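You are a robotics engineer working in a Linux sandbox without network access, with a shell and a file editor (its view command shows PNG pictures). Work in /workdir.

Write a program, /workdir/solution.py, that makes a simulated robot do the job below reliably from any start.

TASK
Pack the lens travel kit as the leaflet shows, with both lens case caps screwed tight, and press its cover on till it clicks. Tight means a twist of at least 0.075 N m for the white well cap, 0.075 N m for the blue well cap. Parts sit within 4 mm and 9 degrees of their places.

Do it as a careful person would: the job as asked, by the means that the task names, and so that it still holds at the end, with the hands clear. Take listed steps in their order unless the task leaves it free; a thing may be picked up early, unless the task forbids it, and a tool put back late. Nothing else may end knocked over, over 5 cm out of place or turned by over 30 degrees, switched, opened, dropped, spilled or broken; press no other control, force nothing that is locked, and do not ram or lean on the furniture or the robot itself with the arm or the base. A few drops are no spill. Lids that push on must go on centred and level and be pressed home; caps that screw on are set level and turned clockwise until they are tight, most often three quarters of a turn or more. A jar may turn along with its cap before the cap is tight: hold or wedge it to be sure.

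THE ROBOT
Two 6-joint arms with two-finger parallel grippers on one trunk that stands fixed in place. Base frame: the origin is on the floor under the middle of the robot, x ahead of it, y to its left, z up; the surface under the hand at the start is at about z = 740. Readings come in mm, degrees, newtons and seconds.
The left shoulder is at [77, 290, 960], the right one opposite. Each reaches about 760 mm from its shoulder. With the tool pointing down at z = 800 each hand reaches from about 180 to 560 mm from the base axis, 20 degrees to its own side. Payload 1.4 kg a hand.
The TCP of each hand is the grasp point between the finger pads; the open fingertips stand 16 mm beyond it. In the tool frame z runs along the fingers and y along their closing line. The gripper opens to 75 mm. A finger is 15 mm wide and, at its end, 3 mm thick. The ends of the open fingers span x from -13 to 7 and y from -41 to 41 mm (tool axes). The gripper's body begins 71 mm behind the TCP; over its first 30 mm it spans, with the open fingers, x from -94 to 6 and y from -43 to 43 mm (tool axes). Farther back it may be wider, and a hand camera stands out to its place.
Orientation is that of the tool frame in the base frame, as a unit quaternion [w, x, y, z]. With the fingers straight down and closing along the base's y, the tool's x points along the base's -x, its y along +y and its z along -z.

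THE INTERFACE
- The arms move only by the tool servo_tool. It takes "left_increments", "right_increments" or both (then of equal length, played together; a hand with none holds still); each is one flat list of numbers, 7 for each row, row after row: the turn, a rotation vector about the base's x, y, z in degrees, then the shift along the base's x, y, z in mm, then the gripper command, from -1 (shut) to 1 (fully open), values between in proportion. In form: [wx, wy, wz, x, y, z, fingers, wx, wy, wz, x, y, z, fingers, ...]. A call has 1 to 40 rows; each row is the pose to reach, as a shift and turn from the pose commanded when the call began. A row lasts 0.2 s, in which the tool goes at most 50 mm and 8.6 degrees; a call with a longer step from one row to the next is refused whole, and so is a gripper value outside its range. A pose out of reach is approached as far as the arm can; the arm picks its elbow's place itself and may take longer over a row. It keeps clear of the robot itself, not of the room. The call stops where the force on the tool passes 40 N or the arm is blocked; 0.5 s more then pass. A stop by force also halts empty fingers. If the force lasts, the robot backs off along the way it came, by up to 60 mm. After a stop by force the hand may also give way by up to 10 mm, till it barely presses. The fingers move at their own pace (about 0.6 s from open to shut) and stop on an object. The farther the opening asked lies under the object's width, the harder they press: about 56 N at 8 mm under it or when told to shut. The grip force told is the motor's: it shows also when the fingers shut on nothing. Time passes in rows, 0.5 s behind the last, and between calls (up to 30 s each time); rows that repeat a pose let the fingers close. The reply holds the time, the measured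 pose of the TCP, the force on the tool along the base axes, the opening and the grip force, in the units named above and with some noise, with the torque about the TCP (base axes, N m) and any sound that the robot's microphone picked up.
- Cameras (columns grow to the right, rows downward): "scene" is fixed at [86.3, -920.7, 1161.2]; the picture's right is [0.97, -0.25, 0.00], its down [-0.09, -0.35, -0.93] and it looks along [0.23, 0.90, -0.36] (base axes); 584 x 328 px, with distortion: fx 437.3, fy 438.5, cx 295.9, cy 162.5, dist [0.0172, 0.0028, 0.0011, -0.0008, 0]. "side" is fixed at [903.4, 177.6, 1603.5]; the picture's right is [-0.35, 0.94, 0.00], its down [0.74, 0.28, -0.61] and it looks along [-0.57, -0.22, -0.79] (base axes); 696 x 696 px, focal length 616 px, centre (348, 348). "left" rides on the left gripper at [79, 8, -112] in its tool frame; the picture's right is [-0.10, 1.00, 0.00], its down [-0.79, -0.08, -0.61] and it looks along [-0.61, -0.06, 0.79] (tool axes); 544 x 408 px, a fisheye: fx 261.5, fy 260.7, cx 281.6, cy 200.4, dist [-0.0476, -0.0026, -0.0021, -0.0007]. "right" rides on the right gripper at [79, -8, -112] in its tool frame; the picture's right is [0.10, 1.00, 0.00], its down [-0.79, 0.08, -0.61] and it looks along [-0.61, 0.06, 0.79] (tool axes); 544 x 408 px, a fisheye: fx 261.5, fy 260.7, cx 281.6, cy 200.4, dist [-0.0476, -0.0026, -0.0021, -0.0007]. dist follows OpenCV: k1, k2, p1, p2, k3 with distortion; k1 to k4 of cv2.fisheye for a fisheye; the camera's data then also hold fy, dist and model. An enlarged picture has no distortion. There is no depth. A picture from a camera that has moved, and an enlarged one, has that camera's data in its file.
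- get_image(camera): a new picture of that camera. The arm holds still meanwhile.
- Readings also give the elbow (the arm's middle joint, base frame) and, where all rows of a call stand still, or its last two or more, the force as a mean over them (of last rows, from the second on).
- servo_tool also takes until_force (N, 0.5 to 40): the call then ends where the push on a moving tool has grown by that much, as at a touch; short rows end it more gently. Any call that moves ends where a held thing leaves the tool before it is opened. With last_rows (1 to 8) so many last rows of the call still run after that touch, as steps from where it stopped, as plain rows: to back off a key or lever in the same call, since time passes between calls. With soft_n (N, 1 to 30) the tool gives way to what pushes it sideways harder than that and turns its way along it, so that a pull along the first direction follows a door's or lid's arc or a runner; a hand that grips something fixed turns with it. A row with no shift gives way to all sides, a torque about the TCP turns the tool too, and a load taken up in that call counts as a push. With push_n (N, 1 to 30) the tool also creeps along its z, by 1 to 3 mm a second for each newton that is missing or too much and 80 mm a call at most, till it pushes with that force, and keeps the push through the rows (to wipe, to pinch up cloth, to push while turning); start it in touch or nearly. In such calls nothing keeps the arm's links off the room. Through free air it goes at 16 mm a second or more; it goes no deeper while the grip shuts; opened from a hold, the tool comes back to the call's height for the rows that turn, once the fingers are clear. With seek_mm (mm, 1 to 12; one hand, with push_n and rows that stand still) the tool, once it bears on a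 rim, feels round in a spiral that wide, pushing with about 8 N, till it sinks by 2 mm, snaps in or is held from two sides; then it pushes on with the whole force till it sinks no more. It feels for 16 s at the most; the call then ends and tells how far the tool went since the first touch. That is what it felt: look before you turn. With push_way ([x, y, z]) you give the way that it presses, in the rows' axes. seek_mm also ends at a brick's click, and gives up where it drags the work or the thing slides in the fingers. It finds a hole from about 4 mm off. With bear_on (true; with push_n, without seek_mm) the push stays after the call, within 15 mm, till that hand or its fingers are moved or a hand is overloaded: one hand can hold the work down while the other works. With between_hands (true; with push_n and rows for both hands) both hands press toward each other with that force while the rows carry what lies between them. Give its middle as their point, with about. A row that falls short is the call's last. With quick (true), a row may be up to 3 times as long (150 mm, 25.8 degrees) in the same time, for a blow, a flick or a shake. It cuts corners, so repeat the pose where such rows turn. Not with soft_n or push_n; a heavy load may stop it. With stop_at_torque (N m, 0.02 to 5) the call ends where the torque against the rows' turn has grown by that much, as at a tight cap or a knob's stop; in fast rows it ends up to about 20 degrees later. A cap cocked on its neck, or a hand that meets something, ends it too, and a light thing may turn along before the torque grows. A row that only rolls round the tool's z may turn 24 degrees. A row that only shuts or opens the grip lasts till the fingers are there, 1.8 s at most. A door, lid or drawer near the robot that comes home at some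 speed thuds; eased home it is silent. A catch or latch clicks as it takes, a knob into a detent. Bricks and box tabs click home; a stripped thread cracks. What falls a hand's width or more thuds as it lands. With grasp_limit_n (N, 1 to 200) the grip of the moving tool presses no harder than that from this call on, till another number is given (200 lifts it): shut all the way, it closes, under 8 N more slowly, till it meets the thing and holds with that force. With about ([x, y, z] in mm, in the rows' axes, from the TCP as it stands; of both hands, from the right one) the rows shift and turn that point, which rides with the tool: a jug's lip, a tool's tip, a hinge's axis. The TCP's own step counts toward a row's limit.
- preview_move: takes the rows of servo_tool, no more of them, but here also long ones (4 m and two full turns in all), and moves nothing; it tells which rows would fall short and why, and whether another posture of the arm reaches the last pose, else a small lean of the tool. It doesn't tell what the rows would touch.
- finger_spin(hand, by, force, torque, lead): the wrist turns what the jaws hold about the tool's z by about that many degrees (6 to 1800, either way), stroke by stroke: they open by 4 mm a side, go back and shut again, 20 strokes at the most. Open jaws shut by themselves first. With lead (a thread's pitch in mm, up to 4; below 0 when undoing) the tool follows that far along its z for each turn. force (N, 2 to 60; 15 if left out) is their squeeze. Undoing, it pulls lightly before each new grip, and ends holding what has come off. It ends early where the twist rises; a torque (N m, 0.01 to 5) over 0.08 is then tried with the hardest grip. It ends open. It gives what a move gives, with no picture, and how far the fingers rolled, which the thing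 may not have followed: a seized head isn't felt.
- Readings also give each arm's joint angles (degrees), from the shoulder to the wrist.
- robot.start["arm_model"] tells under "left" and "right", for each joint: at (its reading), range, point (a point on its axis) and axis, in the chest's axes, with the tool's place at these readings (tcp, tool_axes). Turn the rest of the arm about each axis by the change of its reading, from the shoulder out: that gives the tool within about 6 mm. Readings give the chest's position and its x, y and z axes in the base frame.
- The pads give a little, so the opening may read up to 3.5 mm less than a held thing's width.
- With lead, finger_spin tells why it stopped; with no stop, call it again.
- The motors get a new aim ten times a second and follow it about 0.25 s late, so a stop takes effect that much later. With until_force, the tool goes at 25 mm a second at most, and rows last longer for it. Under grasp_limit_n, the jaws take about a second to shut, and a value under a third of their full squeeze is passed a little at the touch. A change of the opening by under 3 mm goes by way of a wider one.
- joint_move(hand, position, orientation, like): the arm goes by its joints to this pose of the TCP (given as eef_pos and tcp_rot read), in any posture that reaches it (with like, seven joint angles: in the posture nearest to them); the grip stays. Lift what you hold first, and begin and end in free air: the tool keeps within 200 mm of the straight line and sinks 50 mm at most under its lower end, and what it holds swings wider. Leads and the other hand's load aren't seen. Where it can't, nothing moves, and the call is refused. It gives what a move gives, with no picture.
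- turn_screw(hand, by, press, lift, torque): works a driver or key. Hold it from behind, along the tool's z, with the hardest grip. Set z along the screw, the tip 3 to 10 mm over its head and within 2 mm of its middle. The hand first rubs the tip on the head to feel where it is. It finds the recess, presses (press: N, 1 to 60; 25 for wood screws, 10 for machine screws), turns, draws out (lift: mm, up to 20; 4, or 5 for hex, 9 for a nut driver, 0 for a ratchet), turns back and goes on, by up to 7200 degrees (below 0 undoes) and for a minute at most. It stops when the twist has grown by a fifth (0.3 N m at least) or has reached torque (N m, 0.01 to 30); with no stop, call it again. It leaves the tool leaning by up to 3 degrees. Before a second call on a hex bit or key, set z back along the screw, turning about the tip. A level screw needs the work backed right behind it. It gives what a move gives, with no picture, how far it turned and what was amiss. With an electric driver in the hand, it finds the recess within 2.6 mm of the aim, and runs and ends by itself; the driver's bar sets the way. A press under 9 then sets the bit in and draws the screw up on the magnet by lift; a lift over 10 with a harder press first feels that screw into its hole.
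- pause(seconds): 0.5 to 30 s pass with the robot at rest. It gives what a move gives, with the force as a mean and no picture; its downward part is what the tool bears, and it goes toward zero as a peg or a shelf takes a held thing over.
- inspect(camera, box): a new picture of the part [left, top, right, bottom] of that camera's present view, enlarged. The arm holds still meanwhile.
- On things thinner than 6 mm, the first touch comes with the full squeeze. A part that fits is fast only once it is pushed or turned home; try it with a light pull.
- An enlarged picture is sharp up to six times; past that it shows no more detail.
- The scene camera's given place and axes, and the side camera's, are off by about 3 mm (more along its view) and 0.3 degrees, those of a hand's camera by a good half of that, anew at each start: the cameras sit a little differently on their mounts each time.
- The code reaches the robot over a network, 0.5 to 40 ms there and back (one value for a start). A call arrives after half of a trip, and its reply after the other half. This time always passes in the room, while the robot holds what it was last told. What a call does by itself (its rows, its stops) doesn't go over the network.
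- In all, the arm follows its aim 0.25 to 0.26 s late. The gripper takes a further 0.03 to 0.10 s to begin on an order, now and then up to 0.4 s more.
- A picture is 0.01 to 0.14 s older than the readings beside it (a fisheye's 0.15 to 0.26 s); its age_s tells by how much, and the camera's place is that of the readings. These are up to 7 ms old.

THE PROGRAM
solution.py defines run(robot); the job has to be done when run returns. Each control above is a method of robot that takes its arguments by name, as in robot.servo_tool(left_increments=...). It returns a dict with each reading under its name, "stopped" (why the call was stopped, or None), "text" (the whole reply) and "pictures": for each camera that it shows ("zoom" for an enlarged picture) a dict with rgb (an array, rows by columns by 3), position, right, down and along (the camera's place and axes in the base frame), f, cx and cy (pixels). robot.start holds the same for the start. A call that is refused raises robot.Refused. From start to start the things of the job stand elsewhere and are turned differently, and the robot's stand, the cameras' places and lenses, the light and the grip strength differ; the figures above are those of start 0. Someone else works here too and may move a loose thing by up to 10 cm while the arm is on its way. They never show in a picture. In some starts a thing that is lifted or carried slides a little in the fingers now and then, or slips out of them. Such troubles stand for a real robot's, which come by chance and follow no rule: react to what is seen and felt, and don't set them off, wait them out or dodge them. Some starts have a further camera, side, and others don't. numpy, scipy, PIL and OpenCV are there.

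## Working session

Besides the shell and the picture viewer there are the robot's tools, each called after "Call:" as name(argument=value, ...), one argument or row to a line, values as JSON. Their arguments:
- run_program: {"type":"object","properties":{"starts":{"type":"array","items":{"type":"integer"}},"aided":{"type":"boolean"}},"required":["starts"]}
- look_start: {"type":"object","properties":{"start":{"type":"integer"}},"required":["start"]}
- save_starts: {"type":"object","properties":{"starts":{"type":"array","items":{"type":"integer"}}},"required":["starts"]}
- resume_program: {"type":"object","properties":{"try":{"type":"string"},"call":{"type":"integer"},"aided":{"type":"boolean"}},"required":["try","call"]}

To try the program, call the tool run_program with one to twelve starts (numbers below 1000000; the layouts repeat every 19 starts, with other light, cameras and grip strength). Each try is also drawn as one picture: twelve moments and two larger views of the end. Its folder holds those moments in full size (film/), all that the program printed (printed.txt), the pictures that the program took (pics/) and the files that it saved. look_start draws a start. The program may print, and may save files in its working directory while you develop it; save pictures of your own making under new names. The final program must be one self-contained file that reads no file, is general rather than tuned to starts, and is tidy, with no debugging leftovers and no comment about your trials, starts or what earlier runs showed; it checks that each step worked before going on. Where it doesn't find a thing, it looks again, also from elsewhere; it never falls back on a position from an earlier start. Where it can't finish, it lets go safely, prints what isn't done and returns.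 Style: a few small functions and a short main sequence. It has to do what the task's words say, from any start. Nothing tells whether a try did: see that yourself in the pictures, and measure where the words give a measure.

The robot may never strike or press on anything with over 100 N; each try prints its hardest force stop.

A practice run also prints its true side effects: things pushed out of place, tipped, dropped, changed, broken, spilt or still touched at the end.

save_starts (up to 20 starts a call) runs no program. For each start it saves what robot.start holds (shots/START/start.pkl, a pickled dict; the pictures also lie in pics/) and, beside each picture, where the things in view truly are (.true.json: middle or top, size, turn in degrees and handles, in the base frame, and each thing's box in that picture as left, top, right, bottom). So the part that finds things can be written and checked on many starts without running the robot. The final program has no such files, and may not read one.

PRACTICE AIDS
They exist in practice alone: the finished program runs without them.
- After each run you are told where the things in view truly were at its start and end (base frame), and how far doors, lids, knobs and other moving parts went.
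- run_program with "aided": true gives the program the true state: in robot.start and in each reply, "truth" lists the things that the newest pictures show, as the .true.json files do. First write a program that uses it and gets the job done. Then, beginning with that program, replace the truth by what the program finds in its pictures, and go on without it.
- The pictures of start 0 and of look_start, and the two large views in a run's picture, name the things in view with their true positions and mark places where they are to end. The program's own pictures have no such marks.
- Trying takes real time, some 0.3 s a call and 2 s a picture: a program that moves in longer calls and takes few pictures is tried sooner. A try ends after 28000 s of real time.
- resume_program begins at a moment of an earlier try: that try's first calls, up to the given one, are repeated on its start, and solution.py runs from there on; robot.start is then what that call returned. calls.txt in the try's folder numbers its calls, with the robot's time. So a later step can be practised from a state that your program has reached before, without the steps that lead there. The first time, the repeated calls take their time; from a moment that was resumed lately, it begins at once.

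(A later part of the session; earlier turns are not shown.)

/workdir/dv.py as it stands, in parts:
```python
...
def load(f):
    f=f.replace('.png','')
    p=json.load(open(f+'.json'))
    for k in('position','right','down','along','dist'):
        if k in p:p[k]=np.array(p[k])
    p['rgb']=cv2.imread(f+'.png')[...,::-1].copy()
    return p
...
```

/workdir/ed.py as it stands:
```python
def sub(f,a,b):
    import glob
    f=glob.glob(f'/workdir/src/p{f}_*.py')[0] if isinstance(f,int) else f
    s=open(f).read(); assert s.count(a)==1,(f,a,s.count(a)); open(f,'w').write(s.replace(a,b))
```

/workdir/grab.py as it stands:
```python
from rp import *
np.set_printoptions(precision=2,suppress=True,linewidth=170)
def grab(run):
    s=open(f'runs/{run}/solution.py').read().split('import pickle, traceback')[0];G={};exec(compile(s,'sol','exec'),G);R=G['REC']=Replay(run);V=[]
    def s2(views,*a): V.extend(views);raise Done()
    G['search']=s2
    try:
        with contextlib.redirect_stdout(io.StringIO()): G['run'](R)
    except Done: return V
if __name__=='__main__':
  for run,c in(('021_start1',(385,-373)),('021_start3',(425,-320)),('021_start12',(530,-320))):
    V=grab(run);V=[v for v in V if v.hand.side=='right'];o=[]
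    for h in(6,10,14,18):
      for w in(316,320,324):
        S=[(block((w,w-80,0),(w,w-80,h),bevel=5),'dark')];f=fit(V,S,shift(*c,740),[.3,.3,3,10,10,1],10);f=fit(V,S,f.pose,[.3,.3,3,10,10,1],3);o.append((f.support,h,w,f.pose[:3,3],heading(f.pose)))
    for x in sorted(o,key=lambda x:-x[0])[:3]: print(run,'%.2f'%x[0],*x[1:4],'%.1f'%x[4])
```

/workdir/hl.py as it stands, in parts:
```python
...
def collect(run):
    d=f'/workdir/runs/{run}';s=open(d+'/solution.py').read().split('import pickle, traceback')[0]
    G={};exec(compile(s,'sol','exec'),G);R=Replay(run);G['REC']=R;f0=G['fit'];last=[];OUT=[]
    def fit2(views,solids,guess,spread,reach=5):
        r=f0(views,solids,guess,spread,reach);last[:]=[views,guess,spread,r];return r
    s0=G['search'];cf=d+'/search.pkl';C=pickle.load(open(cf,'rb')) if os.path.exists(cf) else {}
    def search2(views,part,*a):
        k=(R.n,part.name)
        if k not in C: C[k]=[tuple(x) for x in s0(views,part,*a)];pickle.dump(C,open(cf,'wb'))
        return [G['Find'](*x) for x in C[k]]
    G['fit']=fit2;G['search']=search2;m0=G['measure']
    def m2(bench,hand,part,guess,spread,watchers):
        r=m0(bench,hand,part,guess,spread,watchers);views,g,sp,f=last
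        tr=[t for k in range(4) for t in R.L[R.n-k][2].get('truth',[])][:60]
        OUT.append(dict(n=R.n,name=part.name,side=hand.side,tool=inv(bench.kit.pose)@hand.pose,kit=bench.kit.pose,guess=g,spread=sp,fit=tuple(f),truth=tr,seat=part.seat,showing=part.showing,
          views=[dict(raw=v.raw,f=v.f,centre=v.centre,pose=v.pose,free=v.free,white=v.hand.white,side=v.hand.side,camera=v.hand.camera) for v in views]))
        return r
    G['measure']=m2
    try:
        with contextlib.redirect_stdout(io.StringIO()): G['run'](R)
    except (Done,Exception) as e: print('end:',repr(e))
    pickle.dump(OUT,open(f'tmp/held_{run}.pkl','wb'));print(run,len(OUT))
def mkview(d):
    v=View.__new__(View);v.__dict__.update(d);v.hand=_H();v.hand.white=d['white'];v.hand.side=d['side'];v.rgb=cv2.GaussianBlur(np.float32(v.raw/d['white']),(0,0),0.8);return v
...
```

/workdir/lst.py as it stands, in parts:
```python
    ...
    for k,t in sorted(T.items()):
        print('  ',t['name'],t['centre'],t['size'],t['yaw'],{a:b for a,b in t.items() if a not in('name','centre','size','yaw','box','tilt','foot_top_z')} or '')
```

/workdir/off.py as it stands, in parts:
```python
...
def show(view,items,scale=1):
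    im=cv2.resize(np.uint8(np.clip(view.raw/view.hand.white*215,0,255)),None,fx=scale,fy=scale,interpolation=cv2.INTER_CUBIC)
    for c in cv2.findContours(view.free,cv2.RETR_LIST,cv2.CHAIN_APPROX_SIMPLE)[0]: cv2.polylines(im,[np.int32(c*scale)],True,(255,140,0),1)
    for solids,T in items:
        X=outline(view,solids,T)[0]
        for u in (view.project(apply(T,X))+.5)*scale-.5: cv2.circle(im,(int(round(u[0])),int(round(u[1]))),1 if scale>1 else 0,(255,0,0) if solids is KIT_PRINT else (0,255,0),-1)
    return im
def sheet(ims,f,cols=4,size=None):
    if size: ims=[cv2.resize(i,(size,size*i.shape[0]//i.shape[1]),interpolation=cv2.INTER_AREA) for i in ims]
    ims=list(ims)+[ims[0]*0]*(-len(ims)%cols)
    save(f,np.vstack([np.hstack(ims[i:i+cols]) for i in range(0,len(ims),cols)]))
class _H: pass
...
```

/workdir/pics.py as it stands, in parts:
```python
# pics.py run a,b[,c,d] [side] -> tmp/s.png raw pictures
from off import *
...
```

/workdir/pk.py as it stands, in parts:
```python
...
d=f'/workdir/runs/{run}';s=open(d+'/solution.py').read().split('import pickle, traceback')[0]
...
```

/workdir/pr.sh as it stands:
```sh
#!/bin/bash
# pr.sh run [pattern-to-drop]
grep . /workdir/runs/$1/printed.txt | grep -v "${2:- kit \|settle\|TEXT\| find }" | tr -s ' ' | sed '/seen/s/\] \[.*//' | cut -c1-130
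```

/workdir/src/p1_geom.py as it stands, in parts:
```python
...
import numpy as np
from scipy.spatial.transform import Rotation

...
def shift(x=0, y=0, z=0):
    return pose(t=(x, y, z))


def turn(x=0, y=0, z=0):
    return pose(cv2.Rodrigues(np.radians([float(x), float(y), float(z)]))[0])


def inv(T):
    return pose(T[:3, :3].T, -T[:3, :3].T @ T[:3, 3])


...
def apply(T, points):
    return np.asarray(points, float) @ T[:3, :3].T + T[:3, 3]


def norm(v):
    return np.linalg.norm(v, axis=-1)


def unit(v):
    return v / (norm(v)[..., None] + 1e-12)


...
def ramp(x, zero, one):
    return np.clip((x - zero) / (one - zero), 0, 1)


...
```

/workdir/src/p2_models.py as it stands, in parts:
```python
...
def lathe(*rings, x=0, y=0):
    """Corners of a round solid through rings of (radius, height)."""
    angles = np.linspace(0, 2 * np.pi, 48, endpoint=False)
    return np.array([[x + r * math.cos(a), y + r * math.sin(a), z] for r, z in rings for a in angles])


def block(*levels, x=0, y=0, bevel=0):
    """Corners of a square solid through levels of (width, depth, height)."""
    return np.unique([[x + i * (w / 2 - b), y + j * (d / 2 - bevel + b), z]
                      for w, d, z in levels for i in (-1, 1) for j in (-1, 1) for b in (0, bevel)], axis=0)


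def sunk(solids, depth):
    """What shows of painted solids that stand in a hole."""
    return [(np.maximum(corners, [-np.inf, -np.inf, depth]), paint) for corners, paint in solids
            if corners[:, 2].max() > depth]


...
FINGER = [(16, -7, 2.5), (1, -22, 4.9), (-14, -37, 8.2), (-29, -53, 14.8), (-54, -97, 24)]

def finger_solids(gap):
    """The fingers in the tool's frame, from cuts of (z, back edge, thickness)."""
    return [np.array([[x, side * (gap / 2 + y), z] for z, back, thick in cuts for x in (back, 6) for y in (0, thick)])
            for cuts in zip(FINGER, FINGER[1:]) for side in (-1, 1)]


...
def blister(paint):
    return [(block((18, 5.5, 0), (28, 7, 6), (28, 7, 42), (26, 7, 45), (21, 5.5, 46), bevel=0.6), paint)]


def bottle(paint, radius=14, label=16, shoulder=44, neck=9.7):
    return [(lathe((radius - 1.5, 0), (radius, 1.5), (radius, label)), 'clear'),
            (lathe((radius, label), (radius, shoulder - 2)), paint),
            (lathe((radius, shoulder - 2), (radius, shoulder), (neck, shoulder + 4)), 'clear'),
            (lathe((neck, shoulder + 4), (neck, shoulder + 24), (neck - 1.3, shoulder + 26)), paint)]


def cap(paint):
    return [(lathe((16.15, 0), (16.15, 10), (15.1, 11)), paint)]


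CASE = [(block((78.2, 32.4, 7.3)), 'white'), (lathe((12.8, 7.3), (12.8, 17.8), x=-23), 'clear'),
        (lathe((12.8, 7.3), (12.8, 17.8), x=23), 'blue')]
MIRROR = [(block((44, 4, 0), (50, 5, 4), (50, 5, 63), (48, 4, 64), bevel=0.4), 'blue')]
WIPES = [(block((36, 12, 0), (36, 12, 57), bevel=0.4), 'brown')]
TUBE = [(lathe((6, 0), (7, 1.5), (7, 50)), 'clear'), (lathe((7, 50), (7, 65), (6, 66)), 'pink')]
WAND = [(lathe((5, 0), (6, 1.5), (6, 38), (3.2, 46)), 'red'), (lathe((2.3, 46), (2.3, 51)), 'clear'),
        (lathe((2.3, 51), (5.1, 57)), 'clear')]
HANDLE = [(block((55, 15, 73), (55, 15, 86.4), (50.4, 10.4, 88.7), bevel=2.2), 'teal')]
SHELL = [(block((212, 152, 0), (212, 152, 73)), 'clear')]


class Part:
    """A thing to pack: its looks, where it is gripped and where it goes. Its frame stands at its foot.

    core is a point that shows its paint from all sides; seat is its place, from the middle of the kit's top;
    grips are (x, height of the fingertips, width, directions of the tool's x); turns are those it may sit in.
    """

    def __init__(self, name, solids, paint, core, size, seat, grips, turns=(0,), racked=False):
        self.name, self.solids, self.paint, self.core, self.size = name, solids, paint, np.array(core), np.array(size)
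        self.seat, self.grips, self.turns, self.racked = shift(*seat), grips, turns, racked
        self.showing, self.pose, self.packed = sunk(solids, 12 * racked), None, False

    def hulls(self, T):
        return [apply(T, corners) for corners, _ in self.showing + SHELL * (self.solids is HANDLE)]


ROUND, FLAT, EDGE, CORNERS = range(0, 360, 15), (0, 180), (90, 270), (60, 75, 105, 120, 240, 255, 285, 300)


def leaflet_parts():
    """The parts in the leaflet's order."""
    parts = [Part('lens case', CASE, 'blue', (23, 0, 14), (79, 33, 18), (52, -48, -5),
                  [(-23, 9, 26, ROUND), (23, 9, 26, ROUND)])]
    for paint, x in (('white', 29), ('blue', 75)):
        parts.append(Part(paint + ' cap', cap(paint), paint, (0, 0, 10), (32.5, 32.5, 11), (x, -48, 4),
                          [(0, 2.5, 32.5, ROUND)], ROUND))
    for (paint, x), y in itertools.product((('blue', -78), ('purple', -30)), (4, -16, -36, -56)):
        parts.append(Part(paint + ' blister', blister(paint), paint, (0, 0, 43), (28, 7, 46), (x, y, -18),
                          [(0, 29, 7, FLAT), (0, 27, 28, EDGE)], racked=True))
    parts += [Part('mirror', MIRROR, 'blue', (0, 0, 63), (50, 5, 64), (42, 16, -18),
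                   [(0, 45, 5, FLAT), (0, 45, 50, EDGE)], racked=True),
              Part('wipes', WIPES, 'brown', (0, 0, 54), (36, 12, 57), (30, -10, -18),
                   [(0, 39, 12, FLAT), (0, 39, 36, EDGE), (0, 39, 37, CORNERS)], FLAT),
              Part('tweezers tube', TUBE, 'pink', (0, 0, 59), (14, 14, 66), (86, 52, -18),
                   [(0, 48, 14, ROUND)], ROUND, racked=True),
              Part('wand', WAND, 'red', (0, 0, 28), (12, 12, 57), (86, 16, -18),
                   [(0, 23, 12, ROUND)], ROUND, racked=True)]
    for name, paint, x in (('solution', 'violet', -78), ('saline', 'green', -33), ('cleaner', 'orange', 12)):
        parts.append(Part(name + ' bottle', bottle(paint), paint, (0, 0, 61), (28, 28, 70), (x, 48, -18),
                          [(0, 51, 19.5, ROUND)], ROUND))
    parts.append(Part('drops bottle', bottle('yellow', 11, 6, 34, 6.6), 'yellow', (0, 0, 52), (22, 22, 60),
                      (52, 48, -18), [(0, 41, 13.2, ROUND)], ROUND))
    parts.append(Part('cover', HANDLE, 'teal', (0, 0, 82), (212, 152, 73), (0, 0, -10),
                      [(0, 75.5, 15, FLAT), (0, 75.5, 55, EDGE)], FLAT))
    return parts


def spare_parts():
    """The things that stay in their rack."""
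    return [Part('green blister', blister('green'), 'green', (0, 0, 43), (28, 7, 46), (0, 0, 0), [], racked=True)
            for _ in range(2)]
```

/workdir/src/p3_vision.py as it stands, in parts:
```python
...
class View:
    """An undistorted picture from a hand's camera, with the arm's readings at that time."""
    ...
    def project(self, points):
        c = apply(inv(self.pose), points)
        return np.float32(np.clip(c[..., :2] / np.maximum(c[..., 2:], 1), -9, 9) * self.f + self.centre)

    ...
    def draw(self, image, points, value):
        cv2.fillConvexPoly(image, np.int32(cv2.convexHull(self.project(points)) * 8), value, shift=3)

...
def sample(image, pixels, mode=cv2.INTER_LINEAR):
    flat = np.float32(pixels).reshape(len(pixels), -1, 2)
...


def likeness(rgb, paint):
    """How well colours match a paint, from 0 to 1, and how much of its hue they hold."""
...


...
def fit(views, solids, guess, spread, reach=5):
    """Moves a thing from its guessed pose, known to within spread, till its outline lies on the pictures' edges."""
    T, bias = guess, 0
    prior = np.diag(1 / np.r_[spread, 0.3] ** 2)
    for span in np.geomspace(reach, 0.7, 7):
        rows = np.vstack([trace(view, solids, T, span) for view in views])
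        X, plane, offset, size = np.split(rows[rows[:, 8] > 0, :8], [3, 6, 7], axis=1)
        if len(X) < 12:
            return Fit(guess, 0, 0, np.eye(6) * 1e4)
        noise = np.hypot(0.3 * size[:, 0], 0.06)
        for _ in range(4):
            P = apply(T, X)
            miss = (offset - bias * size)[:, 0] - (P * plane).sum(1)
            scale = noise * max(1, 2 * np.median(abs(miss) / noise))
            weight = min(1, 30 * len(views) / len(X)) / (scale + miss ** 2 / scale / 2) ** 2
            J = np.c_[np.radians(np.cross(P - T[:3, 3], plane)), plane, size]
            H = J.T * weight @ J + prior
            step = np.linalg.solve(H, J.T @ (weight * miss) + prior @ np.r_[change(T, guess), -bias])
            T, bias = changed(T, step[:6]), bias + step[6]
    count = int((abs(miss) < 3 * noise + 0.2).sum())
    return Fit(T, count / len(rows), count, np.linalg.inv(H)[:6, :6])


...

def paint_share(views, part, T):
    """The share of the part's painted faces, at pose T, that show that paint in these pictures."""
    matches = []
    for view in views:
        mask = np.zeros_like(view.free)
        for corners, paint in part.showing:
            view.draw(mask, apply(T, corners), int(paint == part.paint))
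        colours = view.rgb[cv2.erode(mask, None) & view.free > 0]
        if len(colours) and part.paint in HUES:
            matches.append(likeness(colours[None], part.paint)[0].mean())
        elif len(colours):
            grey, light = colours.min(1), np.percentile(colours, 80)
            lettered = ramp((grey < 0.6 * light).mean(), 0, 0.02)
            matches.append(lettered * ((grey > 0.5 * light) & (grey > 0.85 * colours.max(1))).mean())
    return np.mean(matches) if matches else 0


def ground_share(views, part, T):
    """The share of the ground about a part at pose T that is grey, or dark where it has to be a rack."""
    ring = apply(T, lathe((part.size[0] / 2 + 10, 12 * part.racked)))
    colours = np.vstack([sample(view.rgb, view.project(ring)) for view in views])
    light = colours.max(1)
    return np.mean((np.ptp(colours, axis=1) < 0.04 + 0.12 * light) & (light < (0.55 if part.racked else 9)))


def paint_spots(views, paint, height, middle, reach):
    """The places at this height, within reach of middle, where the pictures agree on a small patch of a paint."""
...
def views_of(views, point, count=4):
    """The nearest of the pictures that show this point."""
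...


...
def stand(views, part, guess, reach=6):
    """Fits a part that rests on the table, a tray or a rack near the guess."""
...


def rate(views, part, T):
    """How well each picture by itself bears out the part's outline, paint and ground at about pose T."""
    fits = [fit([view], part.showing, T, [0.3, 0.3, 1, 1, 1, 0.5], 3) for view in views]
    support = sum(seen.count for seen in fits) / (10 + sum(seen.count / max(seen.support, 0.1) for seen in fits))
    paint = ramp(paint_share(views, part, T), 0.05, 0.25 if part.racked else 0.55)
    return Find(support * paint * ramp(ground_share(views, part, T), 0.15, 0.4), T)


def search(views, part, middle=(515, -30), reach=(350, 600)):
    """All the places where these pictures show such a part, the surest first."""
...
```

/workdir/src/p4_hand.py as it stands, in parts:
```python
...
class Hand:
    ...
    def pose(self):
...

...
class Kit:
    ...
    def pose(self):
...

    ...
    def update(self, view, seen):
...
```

```bash
cd /workdir
cat > q.py <<'E'
import hl,off
from hl import *
np.set_printoptions(precision=2,suppress=True,linewidth=170,sign=' ',floatmode='fixed')
D=[]
for run in ('021_start3','021_start0'):
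  for o in pickle.load(open(f'tmp/held_{run}.pkl','rb')):
    K=[t for t in o['truth'] if 'kit' in t['name']]
    if 'blis' not in o['name'] or not K or o['n'] in(402,) or o['n']>470: continue
    K=shift(*K[0]['centre'][:2],764)@turn(z=K[0]['yaw']);c=apply(o['fit'][0],[0,0,23])
    t=min(o['truth'],key=lambda t:norm(apply(inv(K),t['centre'])-c));tc=apply(inv(K),t['centre']);held=o['spread'][3]>2
    g=o['guess']
    if held:
        Hs=inv(o['tool'])@g;y=np.array([0,np.sign(Hs[1,1]),0]);z=unit(Hs[:3,2]*[1,0,1]);p=apply(Hs,[0,0,35])*[1,0,1]
        g=o['tool']@pose(np.c_[np.cross(y,z),y,z],p)@shift(z=-35);g=shift(*(tc-apply(g,[0,0,23]))*[1,0,1])@g
    D.append((run,held,[mkview(o['views'][0])],g,tc,t))
print([(d[5]['centre'][2],d[5]['foot_top_z']) for d in D if not d[1]][:3])
src=open('src/p3_vision.py').read()
for bp in (0.3,2):
  G=dict(vars(off));exec(src.replace('np.r_[spread, 0.3]','np.r_[spread, %g]'%bp),G)
  for name,lv,bv in (('old',[(18,5.5,0),(28,7,6),(28,7,42),(26,7,45),(21,5.5,46)],.6),('a',[(16,6.6,0),(28,6.6,6),(28,6.6,42),(26,6.6,45),(21,5.5,46)],.6),('b',[(16,5.5,0),(28,6.6,6),(28,6.6,42),(26,6.6,45),(21,5.5,46)],.6),('c',[(16,6.3,0),(28,6.3,6),(28,6.3,42),(26,6.3,45),(21,6.3,46)],0)):
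    S=[(block(*lv,bevel=bv),None)];s=''
    for run in ('021_start3','021_start0'):
      for h in(True,False):
        E=[]
        for r,held,V,g,tc,t in D:
            if r!=run or held!=h: continue
            So=[(S[0][0],t['name'].split()[0])];f=G['fit'](V,So if h else sunk(So,17),g,[.3,3,.01,3,.6,3] if h else [2,2,2,1,1,3]);E.append([*(apply(f.pose,[0,0,23])-tc),f.support])
        s+=' | %s %.1f'%(np.mean(E,0),np.std(E,0)[2])
    print(bp,name,s)
E
python3 q.py
```

```text
[(770.0, [747.0, 793.0]), (770.0, [747.0, 793.0]), (770.0, [747.0, 793.0])]
0.3 old  | [ 2.54  0.30 -4.01  0.88] 0.8 | [ 1.51 -0.12 -3.63  0.87] 0.9 | [-1.44  0.58 -0.93  0.70] 1.0 | [-2.16  0.59 -3.01  0.95] 0.8
0.3 a  | [ 1.48  0.28 -1.93  0.89] 1.8 | [ 0.42 -0.04 -0.64  0.85] 1.5 | [-0.30  0.69  0.10  0.74] 1.0 | [-1.13  0.50 -1.43  0.91] 0.9
0.3 b  | [ 1.02  0.34 -1.03  0.88] 2.2 | [ 0.40 -0.04 -0.60  0.86] 1.5 | [-0.54  0.73 -0.18  0.79] 0.8 | [-1.12  0.51 -1.43  0.90] 0.9
0.3 c  | [ 0.72  0.32 -0.40  0.88] 2.2 | [ 0.31  0.08 -0.32  0.84] 0.7 | [-0.69  0.84 -0.28  0.85] 1.2 | [-0.91  0.51 -1.06  0.90] 1.4
2 old  | [ 0.80  0.34 -1.07  0.93] 1.1 | [ 0.78 -0.06 -1.94  0.90] 0.6 | [-0.31  0.71  0.12  0.81] 0.5 | [-1.15  0.55 -1.78  0.94] 0.7
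2 a  | [ 0.55  0.28 -0.38  0.91] 1.1 | [ 0.73 -0.03 -1.77  0.88] 0.8 | [-0.13  0.81  0.20  0.83] 0.6 | [-1.16  0.51 -1.51  0.91] 0.8
2 b  | [ 0.54  0.35  0.02  0.89] 1.0 | [ 0.73 -0.03 -1.77  0.88] 0.8 | [ 0.14  0.74  0.51  0.83] 0.7 | [-1.18  0.52 -1.54  0.90] 0.8
2 c  | [ 0.55  0.30 -0.08  0.88] 1.2 | [ 0.50  0.02 -0.85  0.83] 0.4 | [-0.09  0.86  0.34  0.86] 0.7 | [-0.87  0.50 -0.94  0.88] 0.7
```

```bash
cd /workdir
for s in 2 12 7; do echo "--- $s"; ./pr.sh 021_start$s ' kit \|settle\| find \|seen' | cut -c1-110 | head -32; done
```

```text
--- 2
== lens case 81 right cost 0.8 width 26 tilt 0 [340.13 -10.3 739.93] 
 pre 0.69 [ 0.01 0.02 0.48 0.47 -2.23 2.04] z 742.0
 pre 0.54 [ 0.01 -0. 0.77 0.54 -0.04 -1.13] z 740.8
 gap 24.5 59.1
 peck [0. 0.] [ 0.14 -0.19 -0.23 0.5 -0.78 -4.66]
 home [ 0.08 -0.04 -0.2 0.79 -0.7 -1.79]
== white cap 110 right cost 6.3 width 32 tilt 40 [ 697.56 -431.9 742.39] 
 pre 0.99 [ 0.03 0.04 0. 1.05 -1.77 -1.5 ] z 740.9
 pre 0.81 [ 0.09 -0.14 0. 0.99 -0.14 -1.39] z 739.5
 gap 31.0 59.3
 peck [0. 0.] [ 0.07 -0.14 0.33 0.13 2.77 -1.85]
 peck [-0.08 -1.66] [ 0.13 -0.14 0.24 1.1 -1.29 -5.23]
 home [ 0.13 -0.14 0.2 1.22 -1.14 0.38]
 twist right tilt 44 turn 19 False 31.0 [ 2.57 1.44 12.08]
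 twist right tilt 6 turn 194 False 31.0 [-0.99 -1.3 8.36]
 twist right tilt 6 turn 191 False 31.0 [-2.93 -2.19 10.19]
 TEXT 151 servo_tool ["right hand out of reach, approached as far as the arm can: row 1 (row 1: the arm can't 
 twist right tilt 9 turn 191 False 31.2 [-15.19 -3.33 4.32]
 TEXT 173 servo_tool ['stopped in row 24 (right hand): the torque grew by the amount asked; the commanded pose
 twist right tilt 2 turn 104 True 30.5 [-5.89 5.13 7.18]
The white cap: something is in the way of the right hand.
TROUBLE 179
== white cap 209 right cost 5.5 width 32 tilt 30 [208.93 276.34 740.32] 
 TEXT 211 servo_tool ['right hand out of reach, approached as far as the arm can: row 26 (row 26: the arm woul
The white cap: the right arm was stopped: out of reach.
TROUBLE 211
 TEXT 213 servo_tool ['right hand out of reach, approached as far as the arm can: row 1 (row 1: the arm would 
== white cap 239 right cost 4.4 width 32 tilt 5 [ 268.43 -421.29 739.92] 
 pre 0.17 [ 0.01 0. -0. -3.92 -0.11 0.22] z 740.1
The white cap: it is not where it was.
TROUBLE 242
== white cap 269 left cost 331582.9 width 32 tilt 50 [662.4 19.94 742.83] 
--- 12
== lens case 56 right cost 0.8 width 26 tilt 0 [ 547.82 -488.77 740.41] 
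 pre 0.72 [-0.08 0.15 -0.45 0.28 -0.46 -0.75] z 739.7
 pre 0.78 [ 0.04 -0.03 -0.06 0.17 -0.05 -0.09] z 739.6
 gap 24.4 59.7
 peck [0. 0.] [-0.18 -0.38 0.41 -0.6 1.73 -2.12]
 peck [ 0.36 -1.04] [-0.14 -0.54 0.16 0.31 -0.26 -1.4 ]
 peck [ 0.17 -0.89] [-0.18 -0.39 0.06 0.22 -0.65 -1.4 ]
 peck [ 0.04 -0.5 ] [-0.14 -0.54 0.04 1. -0.21 -1.4 ]
 peck [-0.56 -0.37] [-0.14 -0.54 -0. 0.35 -0.56 -1.4 ]
 peck [-0.77 -0.03] [-0.18 -0.38 -0.06 0.31 -0.17 -1.41]
 peck [0. 0.] [-0.09 -0.22 -0.06 0.35 -0.4 -5.69]
 home [-0.15 -0.32 -0.01 0.77 -0.92 -1.48]
== white cap 94 left cost 4.2 width 32 tilt 15 [162.76 440.21 741.79] 
 pre 0.34 [-0. -0.01 0. -0.19 8.24 -0.32] z 741.5
The white cap: it is not where it was.
TROUBLE 97
== white cap 124 right cost 3.3 width 32 tilt 5 [ 284. -580.81 741.61] 
 pre 0.00 [0. 0. 0. 0. 0. 0.] z 741.6
The white cap: it is not where it was.
TROUBLE 126
== white cap 155 right cost 9.0 width 32 tilt 50 [ 723.92 -464.41 742.04] 
 pre 0.98 [-0.05 -0.03 0. -2.21 -0.55 -1.55] z 740.5
 pre 0.91 [ 0. -0.36 -0. 0.64 -0.17 -0.97] z 739.5
 gap 31.0 60.2
 peck [0. 0.] [ 0.21 -0.65 -0.14 2.26 0.91 0.24]
 peck [-1.36 -0.54] [ 0.11 -0.55 -0.19 0.47 0.03 0.26]
 peck [-1.64 -0.56] [ 0.25 -0.69 -0.25 0.04 0.51 -0.05]
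 peck [-1.66 -0.87] [ 0.14 -0.37 -0.12 -0.55 0.03 -0.24]
 peck [-1.33 -0.89] [ 0.29 -0.58 -0.03 0.27 0.51 -0.04]
 peck [-1.49 -1.2 ] [ 0.36 -0.66 -0.02 0.24 0.35 0.17]
 peck [0. 0.] [ 0.38 -0.39 0.14 0.65 1.92 -0.69]
 peck [-0.39 -1.15] [ 0.39 -0.4 0.17 1.29 0.31 -1.06]
--- 7
== lens case 55 right cost 0.7 width 26 tilt 0 [ 381.31 -160.43 742.5 ] 
 pre 0.71 [-0.13 -0.03 -0.03 0.34 0.39 1.6 ] z 744.1
 pre 0.64 [-0.05 -0. 0.08 0.05 -0.45 -1.52] z 742.6
 gap 24.4 56.7
 peck [0. 0.] [ 0.01 -0.33 0.12 -1.31 0.91 -4.72]
 home [ 0.04 -0.22 0.11 -1.04 1.02 -1.38]
== white cap 79 right cost 3.3 width 32 tilt 15 [ 537.6 -363.8 742.44] 
 pre 0.86 [-0.02 0.02 -0. 0.1 0.12 -1.53] z 740.9
 pre 0.72 [-0.01 0.02 -0. -0.33 0.39 0.14] z 741.0
 gap 30.8 57.3
 peck [0. 0.] [-0.17 -0.12 -0.17 0.49 -0.98 -7.5 ]
 home [ 0.01 -0.38 -0.16 0.48 -0.73 1.31]
 twist right tilt 14 turn 30 False 30.8 [ 0.74 0.77 13.2 ]
 twist right tilt 10 turn 189 False 30.9 [ 0.03 -0.43 9.47]
 TEXT 120 servo_tool ['stopped in row 13 (right hand): the torque grew by the amount asked; the commanded pose
 twist right tilt 10 turn 54 True 30.9 [-0.17 0.81 8.5 ]
 TEXT 128 servo_tool ['stopped in row 4 (right hand): the torque grew by the amount asked; the commanded pose 
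 twist right tilt 10 turn 2 True 30.9 [0.05 2.68 7.16]
== blue cap 134 right cost 4.5 width 32 tilt 25 [ 420.36 -245.81 744.44] 
 pre 0.97 [ 0.01 0.03 0. -0.84 -0.05 0.7 ] z 745.1
 pre 0.78 [-0.03 -0.11 0. 0.52 -0.21 -1.24] z 743.9
 gap 31.1 57.2
 peck [0. 0.] [ 1.02 -0.35 -0.31 0.06 3.6 -1.6 ]
 peck [-0.04 -2.16] [ 0.84 -0.44 -0.5 -1.25 1.23 -5.54]
 home [ 0.9 -0.57 -0.36 -0.83 2.23 0.55]
 twist right tilt 26 turn 120 False 31.1 [ 1.02 -0.55 8.22]
 twist right tilt 1 turn 217 False 31.2 [-4.23 2.36 4.19]
 TEXT 178 servo_tool ['stopped in row 4 (right hand): the torque grew by the amount asked; the commanded pose 
 twist right tilt 0 turn 9 True 31.2 [-1.17 3.54 7.03]
The blue cap: it does not sit in its place.
TROUBLE 184
== blue cap 186 left cost 6.0 width 32 tilt 5 [337.62 89.97 766.94] 
```

```bash
cd /workdir && ./pr.sh 021_start12 ' kit \|settle' | grep -A60 '== white cap 155' | grep -v peck | cut -c1-110 | head -14; grep 'find white' runs/021_start12/printed.txt | cut -c1-200 | head -3; cat > q.py <<'E'
from hl import *
ims=[]
for o in [o for o in pickle.load(open('tmp/held_021_start12.pkl','rb')) if 'cap' in o['name']][1:3]:
        for v in o['views']:
            v=mkview(v);im=show(v,[(o['showing'],o['fit'][0])],2);cv2.putText(im,'%d %s'%(o['n'],v.side),(4,44),0,1.5,(255,255,0),2);ims.append(im)
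sheet(ims,'tmp/s.png',4,480)
E
python3 q.py
```

```text
== white cap 155 right cost 9.0 width 32 tilt 50 [ 723.92 -464.41 742.04] 
 pre 0.98 [-0.05 -0.03 0. -2.21 -0.55 -1.55] z 740.5
 pre 0.91 [ 0. -0.36 -0. 0.64 -0.17 -0.97] z 739.5
 gap 31.0 60.2
 seen 0.62 [ 0.15 0.42 -0. 4.03 1.86 1.22
 seen 0.71 [-0.43 0.16 0. -1.1 -0.49 -0.08
 seen 0.69 [-0.13 0.34 0. -1.62 -1.11 -0.73
 seen 0.69 [-0.05 0.74 0. -2.29 -1.33 -0.39
 home [ 0.28 -0.06 0.11 0.48 0.86 1.26]
 twist right tilt 49 turn 144 False 31.0 [ 0.62 -2.07 12.21]
 twist right tilt 5 turn 187 False 31.0 [-0.19 -0.68 8.55]
 TEXT 217 servo_tool ['stopped in row 4 (right hand): the torque grew by the amount asked; the commanded pose 
 twist right tilt 4 turn 6 True 31.0 [1.13 0.38 8.89]
 seen 0.45 [ 1.83 -0.86 -0. -0.57 1.13 -0.56
  find white cap 0.62 [163. 440. 742.] 0.33 [257. 448. 743.] 0.27 [ 548. -488.  743.] 0.24 [ 517. -458.  746.] 0.23 [716.   2. 743.] 0.22 [703. 123. 744.]
  find white cap 0.55 [ 284. -581.  742.] 0.47 [ 166. -256.  743.] 0.42 [229. 371. 741.] 0.41 [ 284. -443.  741.] 0.32 [442. -68. 749.] 0.26 [335. 353. 739.]
  find white cap 0.76 [ 724. -464.  742.] 0.68 [211. 500. 741.] 0.40 [ 701. -282.  744.] 0.24 [165. 353. 742.]
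```

View /workdir/tmp/s.png

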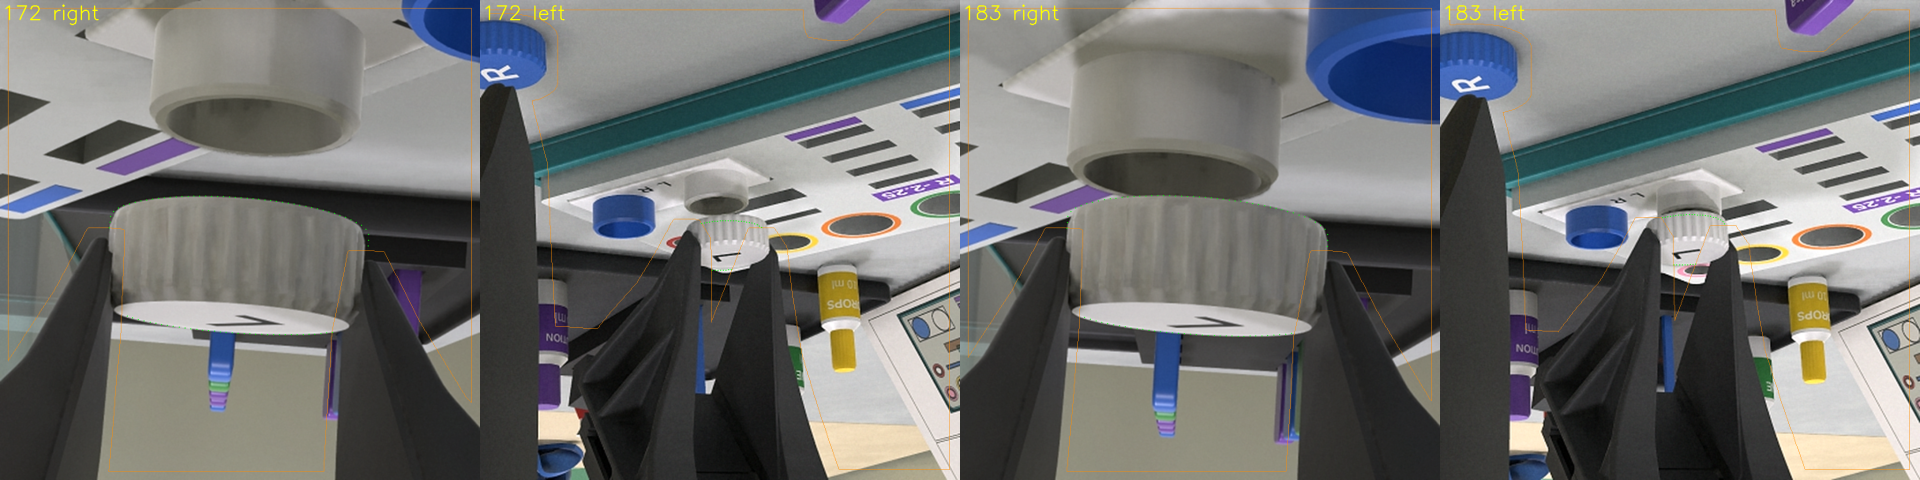

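```bash
cd /workdir && cat > q.py <<'E'
from grab import *
V=grab('021_start12');p=leaflet_parts()[1]
S=paint_spots(V,'white',752,(515,-30),(350,600));print(len(S),[i for i,s in enumerate(S) if norm(s[:2]-[722,-465])<15])
ims=[]
for c in ([722,-465,740],[163,440,742]):
    near=views_of(V,np.add(c,[0,0,10]));T=shift(*c);f=stand(near,p,T);print(f.score,f.pose[:3,3],rate(near,p,f.pose).score,paint_share(near,p,f.pose),ground_share(near,p,f.pose),len(near))
    for v in near:
        u=v.project(np.add(c,[0,0,6]));ims.append(cv2.resize(cv2.getRectSubPix(show(v,[]),(100,100),(float(u[0]),float(u[1]))),(300,300),interpolation=cv2.INTER_CUBIC))
sheet(ims,'tmp/s.png',6)
E
python3 q.py; ls -d runs/01[45]* runs/02*
```

```text
138 [0]
0.7011494252873564 [ 724.2  -463.74  741.93] 0.6391752577319587 1.0 1.0 4
0.7192982456140351 [162.17 440.   742.35] 0.6119402985074627 0.84912109375 0.7708333333333334 1
runs/014_start17
runs/015_start0
runs/015_start1
runs/015_start10
runs/015_start12
runs/015_start15
runs/015_start18
runs/015_start3
runs/015_start6
runs/015_start7
runs/015_start8
runs/020_start0
runs/020_start1
runs/020_start6
runs/021_start0
runs/021_start1
runs/021_start12
runs/021_start2
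runs/021_start3
runs/021_start7
runs/022_start11
runs/022_start3
```

View /workdir/tmp/s.png

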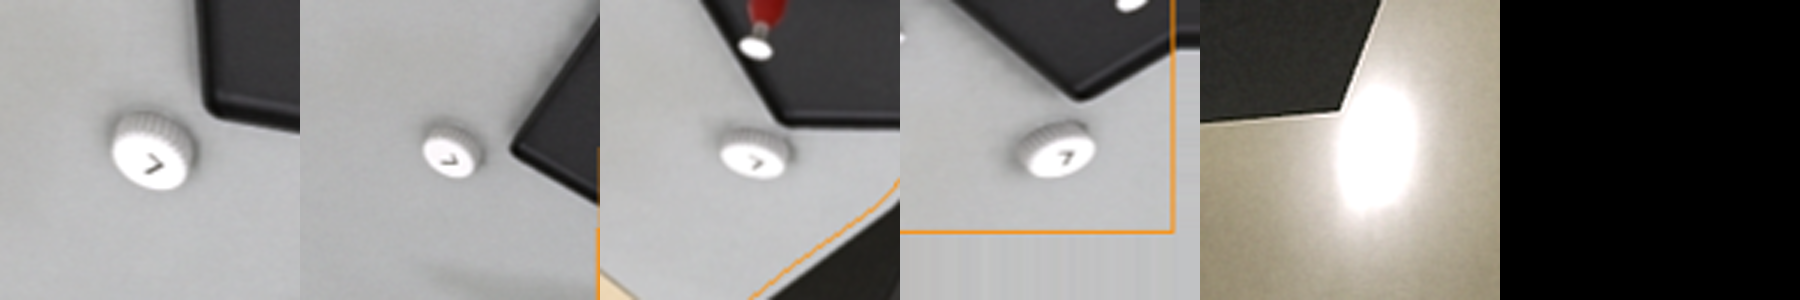

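```bash
cd /workdir && cat > sv.py <<'E'
# sv.py : caches the first look round's views of runs in tmp/sv_run.pkl ; load with views(run)
from grab import *
from off import _H
def cache(run):
    V=grab(run)
    if V: pickle.dump([dict(raw=v.raw,f=v.f,centre=v.centre,pose=v.pose,free=v.free,white=v.hand.white,side=v.hand.side) for v in V],open(f'tmp/sv_{run}.pkl','wb'))
def mkview(d):
    v=View.__new__(View);v.__dict__.update(d);v.hand=_H();v.hand.white=d['white'];v.hand.side=d['side'];v.rgb=cv2.GaussianBlur(np.float32(v.raw/d['white']),(0,0),0.8);return v
def views(run): return [mkview(d) for d in pickle.load(open(f'tmp/sv_{run}.pkl','rb'))]
RUNS=sorted(f[7:-4] for f in glob.glob('tmp/sv_*.pkl'))
if __name__=='__main__':
    for r in sys.argv[1:]:
        try: cache(r)
        except Exception as e: print(r,repr(e))
E
export OMP_NUM_THREADS=1; (python3 sv.py 021_start{0,1,2,3,7,12} & python3 sv.py 020_start{0,1,6} 016_start{3,7}; wait); ls tmp/sv_*; ls runs/015_start0; cat > q.py <<'E'
from sv import *
V=views('021_start12');p=leaflet_parts()[1]
s=paint_spots(V,'white',752,(515,-30),(350,600))[0];print(s)
near=views_of(V,s);T=shift(*s)@turn(z=-90)@shift(*-p.core);f=stand(near,p,T);print(f.score,f.pose[:3,3]);f=stand(near,p,f.pose);print(f.score,f.pose[:3,3],rate(near,p,f.pose).score,paint_share(near,p,f.pose))
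E
python3 q.py
```

```text
tmp/sv_016_start3.pkl
tmp/sv_016_start7.pkl
tmp/sv_020_start0.pkl
tmp/sv_020_start1.pkl
tmp/sv_020_start6.pkl
tmp/sv_021_start0.pkl
tmp/sv_021_start1.pkl
tmp/sv_021_start12.pkl
tmp/sv_021_start2.pkl
tmp/sv_021_start3.pkl
tmp/sv_021_start7.pkl
calls.txt
film
film.png
log00.pkl
pics
printed.txt
solution.py
[ 722.5 -462.5  752. ]
0.7241379310344828 [ 723.36 -463.5   742.86]
0.6206896551724138 [ 726.7  -464.38  743.66] 0.11044098278759254 0.30506607929515417
```

```bash
cd /workdir && mkdir -p bak && cp -r src bak/src_ctx4 && cat > q.py <<'E'
from ed import sub
# models
sub(2,'''def finger_solids(gap):
    """The fingers in the tool's frame, from cuts of (z, back edge, thickness)."""
    return [np.array([[x, side * (gap / 2 + y), z] for z, back, thick in cuts for x in (back, 6) for y in (0, thick)])
            for cuts in zip(FINGER, FINGER[1:]) for side in (-1, 1)]
''','''def finger_solids(gap, slack=0):
    """The room that the fingers sweep as they open from gap by slack, from cuts of (z, back edge, thickness)."""
    return [np.array([[x, side * (gap / 2 + y), z] for z, back, thick in cuts
                      for x in (back, 6) for y in (0, thick + slack / 2)])
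            for cuts in zip(FINGER, FINGER[1:]) for side in (-1, 1)]
''')
sub(2,"block((18, 5.5, 0), (28, 7, 6), (28, 7, 42), (26, 7, 45), (21, 5.5, 46), bevel=0.6)","block((16, 6, 0), (28, 6.5, 6), (28, 6.5, 42), (26, 6.5, 45), (21, 6, 46), bevel=0.3)")
sub(2,'''    return [(lathe((16.15, 0), (16.15, 10), (15.1, 11)), paint)]
''','''    return [(lathe((16.15, 0), (16.15, 10), (15.3, 11)), 'clear' if paint == 'white' else paint),
            (lathe((15.3, 11)), paint)]
''')
sub(2,"SHELL = [","TRAY_RIM = [(block((318, 238, 0), (318, 238, 10.5), bevel=5), 'dark')]\nSHELL = [")
s=open('src/p2_models.py').read()
a=s.index('class Part:');b=s.index('def spare_parts')
s=s[:a]+'''ROUND, FLAT, EDGE, CORNERS = range(0, 360, 15), (0, 180), (90, 270), (60, 75, 105, 120, 240, 255, 285, 300)

# A way to hold a part: the fingertips' height, its width there, the bearings of the tool's x, a cost and the place.
Hold = collections.namedtuple('Hold', 'tips width bearings risk x', defaults=(ROUND, 0, 0))


class Part:
    """A thing to pack: its looks, where it is held and where it goes. Its frame stands at its foot.

    core is a point that shows its paint from all sides; seat is its place, from the middle of the kit's top;
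    turns are those it may sit in; snug marks the axes along which it has no bevel to lead it into its seat.
    """

    def __init__(self, name, solids, paint, core, size, seat, holds, turns=(0,), snug=(0, 0), racked=False):
        self.name, self.solids, self.paint, self.core, self.size = name, solids, paint, np.array(core), np.array(size)
        self.seat, self.holds, self.turns, self.snug, self.racked = shift(*seat), holds, turns, np.array(snug), racked
        self.showing, self.pose, self.packed = sunk(solids, 12 * racked), None, False

    def hulls(self, T):
        return [apply(T, corners) for corners, _ in self.showing + SHELL * (self.solids is HANDLE)]


def leaflet_parts():
    """The parts in the leaflet's order."""
    parts = [Part('lens case', CASE, 'blue', (23, 0, 14), (79, 33, 18), (52, -48, -6),
                  [Hold(9, 26, x=-23), Hold(9, 26, x=23)], snug=(1, 1))]
    for paint, x in (('white', 29), ('blue', 75)):
        parts.append(Part(paint + ' cap', cap(paint), paint, (0, 0, 10), (32.5, 32.5, 11), (x, -48, 4),
                          [Hold(2.5, 32.5), Hold(7, 32.5, risk=8)], ROUND))
    for (paint, x), y in itertools.product((('blue', -78), ('purple', -30)), (4, -16, -36, -56)):
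        parts.append(Part(paint + ' blister', blister(paint), paint, (0, 0, 43), (28, 7, 46), (x, y, -17),
                          [Hold(29, 7, FLAT), Hold(27, 28, EDGE, 1)], snug=(0, 1), racked=True))
    parts += [Part('mirror', MIRROR, 'blue', (0, 0, 63), (50, 5, 64), (42, 16, -18),
                   [Hold(45, 5, FLAT), Hold(45, 50, EDGE, 1)], snug=(0, 1), racked=True),
              Part('wipes', WIPES, 'brown', (0, 0, 54), (36, 12, 57), (30, -10, -18),
                   [Hold(39, 12, FLAT), Hold(39, 36, EDGE, 1), Hold(39, 37, CORNERS, 5)], FLAT, snug=(1, 1)),
              Part('tweezers tube', TUBE, 'pink', (0, 0, 59), (14, 14, 66), (86, 52, -18),
                   [Hold(48, 14)], ROUND, racked=True),
              Part('wand', WAND, 'red', (0, 0, 28), (12, 12, 57), (86, 16, -18), [Hold(23, 12)], ROUND, racked=True)]
    for name, paint, x in (('solution', 'violet', -78), ('saline', 'green', -33), ('cleaner', 'orange', 12)):
        parts.append(Part(name + ' bottle', bottle(paint), paint, (0, 0, 61), (28, 28, 70), (x, 48, -18),
                          [Hold(51, 19.5), Hold(60, 19.5, risk=5)], ROUND))
    parts.append(Part('drops bottle', bottle('yellow', 11, 6, 34, 6.6), 'yellow', (0, 0, 52), (22, 22, 60),
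                      (52, 48, -18), [Hold(41, 13.2), Hold(50, 13.2, risk=5)], ROUND))
    parts.append(Part('cover', HANDLE, 'teal', (0, 0, 82), (212, 152, 73), (0, 0, -10),
                      [Hold(75.5, 15, FLAT), Hold(75.5, 55, EDGE, 1)], FLAT))
    return parts


'''+s[b:]
open('src/p2_models.py','w').write(s)
# vision
sub(3,'''    """Moves a thing from its guessed pose, known to within spread, till its outline lies on the pictures' edges."""
    T, bias = guess, 0
    prior = np.diag(1 / np.r_[spread, 0.3] ** 2)
''','''    """Moves a thing from its guessed pose till its outline lies on the pictures' edges.

    spread tells how well the guess is known: the turns about the thing's own axes, then the shifts along them.
    """
    T, bias, axes = guess, 0, block_diag(guess[:3, :3], guess[:3, :3], 1)
    prior = axes / np.r_[spread, 0.25] ** 2 @ axes.T
''')
sub(3,"miss = (offset - bias * size)[:, 0] - (P * plane).sum(1)","miss = offset[:, 0] - bias - (P * plane).sum(1)")
sub(3,"plane)), plane, size]\n            H","plane)), plane, np.ones(len(X))]\n            H")
sub(1,"from scipy.spatial","from scipy.linalg import block_diag\nfrom scipy.spatial")
s=open('src/p3_vision.py').read()
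a=s.index('def paint_share');b=s.index('def ground_share')
s=s[:a]+'''def paint_share(view, part, T):
    """The share of the part's painted faces, at pose T, that show that paint. A white cap has to show its letter."""
    if part.paint == 'white':
        letter, rim = (sample(view.rgb, view.project(apply(T, lathe(*((r, 11) for r in radii)))))
                       for radii in ((1, 2.5, 4, 5.5), (10.5, 12.5)))
        white = np.median(rim.max(1))
        return ramp(letter.max(1).min() / white, 0.93, 0.8) * ramp(np.mean(rim.min(1) > 0.75 * white), 0.7, 1)
    mask = np.zeros_like(view.free)
    for corners, paint in part.showing:
        view.draw(mask, apply(T, corners), int(paint == part.paint))
    colours = view.rgb[cv2.erode(mask, None) & view.free > 0]
    return likeness(colours[None], part.paint)[0].mean() if len(colours) else 0


'''+s[b:]
s=s.replace("    paint = ramp(paint_share(views, part, T), 0.05, 0.25 if part.racked else 0.55)","    paint = ramp(np.mean([paint_share(view, part, T) for view in views]), 0.05, 0.25 if part.racked else 0.55)")
open('src/p3_vision.py','w').write(s)
E
python3 q.py; cat > t10.py <<'E'
# t10.py name-substring : search on the cached look rounds
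from sv import *
P={p.name:p for p in leaflet_parts()+spare_parts() if any(k in p.name for k in sys.argv[1].split(','))}
for run in RUNS[int(sys.argv[2])::2]:
    V=views(run)
    for p in P.values(): print(run,p.name[:8],*['%.2f %s'%(s,T[:3,3].round().astype(int)) for s,T in search(V,p)[:6] if s>.15])
E
export OMP_NUM_THREADS=1; python3 t10.py cap 0 > tmp/a & python3 t10.py cap 1 > tmp/b; wait; sort tmp/a tmp/b | tr -s ' '
```

```text
016_start3 blue cap 0.95 [ 545 -134 740] 0.45 [ 327 -287 749]
016_start3 white ca 0.85 [ 331 -234 744] 0.18 [ 380 -291 744]
016_start7 blue cap 0.94 [ 420 -244 746] 0.41 [ 367 -178 750] 0.16 [441 217 754]
016_start7 white ca 0.83 [ 538 -361 743] 0.22 [ 397 -137 746]
020_start0 blue cap 0.90 [ 414 -406 742] 0.30 [265 -57 746]
020_start0 white ca 0.94 [ 340 -291 744] 0.31 [289 -36 741] 0.21 [ 163 -382 744]
020_start1 blue cap 0.81 [ 509 -559 740] 0.43 [ 323 -427 751] 0.15 [446 4 752]
020_start1 white ca 0.84 [ 246 -277 745] 0.31 [ 425 -397 745] 0.19 [ 502 -516 743]
020_start6 blue cap 0.92 [ 654 -215 739] 0.38 [417 -81 746] 0.17 [367 264 745]
020_start6 white ca 0.75 [247 -80 740] 0.30 [445 -68 743] 0.20 [359 441 738]
021_start0 blue cap 0.89 [ 414 -407 742] 0.22 [265 -56 746]
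021_start0 white ca 0.94 [ 340 -291 744] 0.30 [289 -35 741] 0.21 [ 161 -382 743]
021_start1 blue cap 0.81 [ 509 -558 740] 0.40 [ 324 -429 746] 0.16 [446 3 751]
021_start1 white ca 0.83 [ 247 -276 745] 0.22 [ 424 -397 745]
021_start12 blue cap 0.94 [373 12 742] 0.40 [ 525 -493 747]
021_start12 white ca 0.82 [ 721 -463 742] 0.35 [ 557 -486 739] 0.20 [ 581 -336 746]
021_start2 blue cap 0.94 [ 369 -239 746] 0.36 [353 9 745]
021_start2 white ca 0.85 [ 694 -432 744] 0.25 [336 -16 740]
021_start3 blue cap 0.94 [ 544 -134 741] 0.40 [ 329 -288 749]
021_start3 white ca 0.88 [ 331 -235 744] 0.35 [ 379 -291 745]
021_start7 blue cap 0.93 [ 421 -246 744] 0.42 [ 367 -180 749] 0.16 [442 216 753]
021_start7 white ca 0.83 [ 539 -364 740] 0.17 [ 398 -139 747]
```

```bash
cd /workdir && cat > t11.py <<'E'
from sv import *
A=leaflet_parts()+spare_parts();P={p.name:p for p in A if 'cap' not in p.name}
for run in [r for r in RUNS if r[:3]=='021' or r=='020_start6'][int(sys.argv[1])::2]:
    V=views(run);o=[]
    for p in P.values():
        n=sum(q.name==p.name for q in A);F=search(V,p);S=[int(100*f.score) for f in F]+[0]*5;o.append('%s %d/%d'%(p.name[:4],S[n-1],S[n]))
    print(run[-7:],*o)
E
export OMP_NUM_THREADS=1; python3 t11.py 0 > tmp/a & python3 t11.py 1 > tmp/b; wait; sort tmp/a tmp/b | tr -s ' '
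```

```text
_start0 lens 78/39 blue 61/28 purp 64/36 mirr 70/26 wipe 83/30 twee 88/0 wand 92/0 solu 83/0 sali 84/0 clea 89/22 drop 92/22 cove 94/19 gree 58/28
_start1 lens 75/20 blue 53/45 purp 53/41 mirr 65/65 wipe 91/34 twee 86/0 wand 88/2 solu 84/11 sali 77/7 clea 82/33 drop 92/13 cove 96/93 gree 60/24
_start2 lens 79/22 blue 61/45 purp 62/46 mirr 69/69 wipe 93/35 twee 81/0 wand 93/1 solu 82/12 sali 75/0 clea 74/25 drop 88/1 cove 89/87 gree 50/0
_start3 lens 84/26 blue 62/34 purp 54/0 mirr 70/28 wipe 91/37 twee 86/6 wand 86/0 solu 81/0 sali 69/0 clea 88/24 drop 80/21 cove 94/92 gree 55/13
_start6 lens 80/32 blue 61/54 purp 67/36 mirr 65/42 wipe 94/28 twee 84/16 wand 89/0 solu 90/9 sali 86/0 clea 94/22 drop 84/0 cove 95/95 gree 55/33
_start7 lens 76/26 blue 55/42 purp 53/4 mirr 66/32 wipe 90/29 twee 92/23 wand 86/0 solu 86/6 sali 75/0 clea 87/25 drop 92/0 cove 91/90 gree 67/10
start12 lens 84/25 blue 56/4 purp 60/32 mirr 71/69 wipe 95/35 twee 88/14 wand 90/2 solu 88/12 sali 85/0 clea 95/22 drop 82/3 cove 86/86 gree 61/33
```

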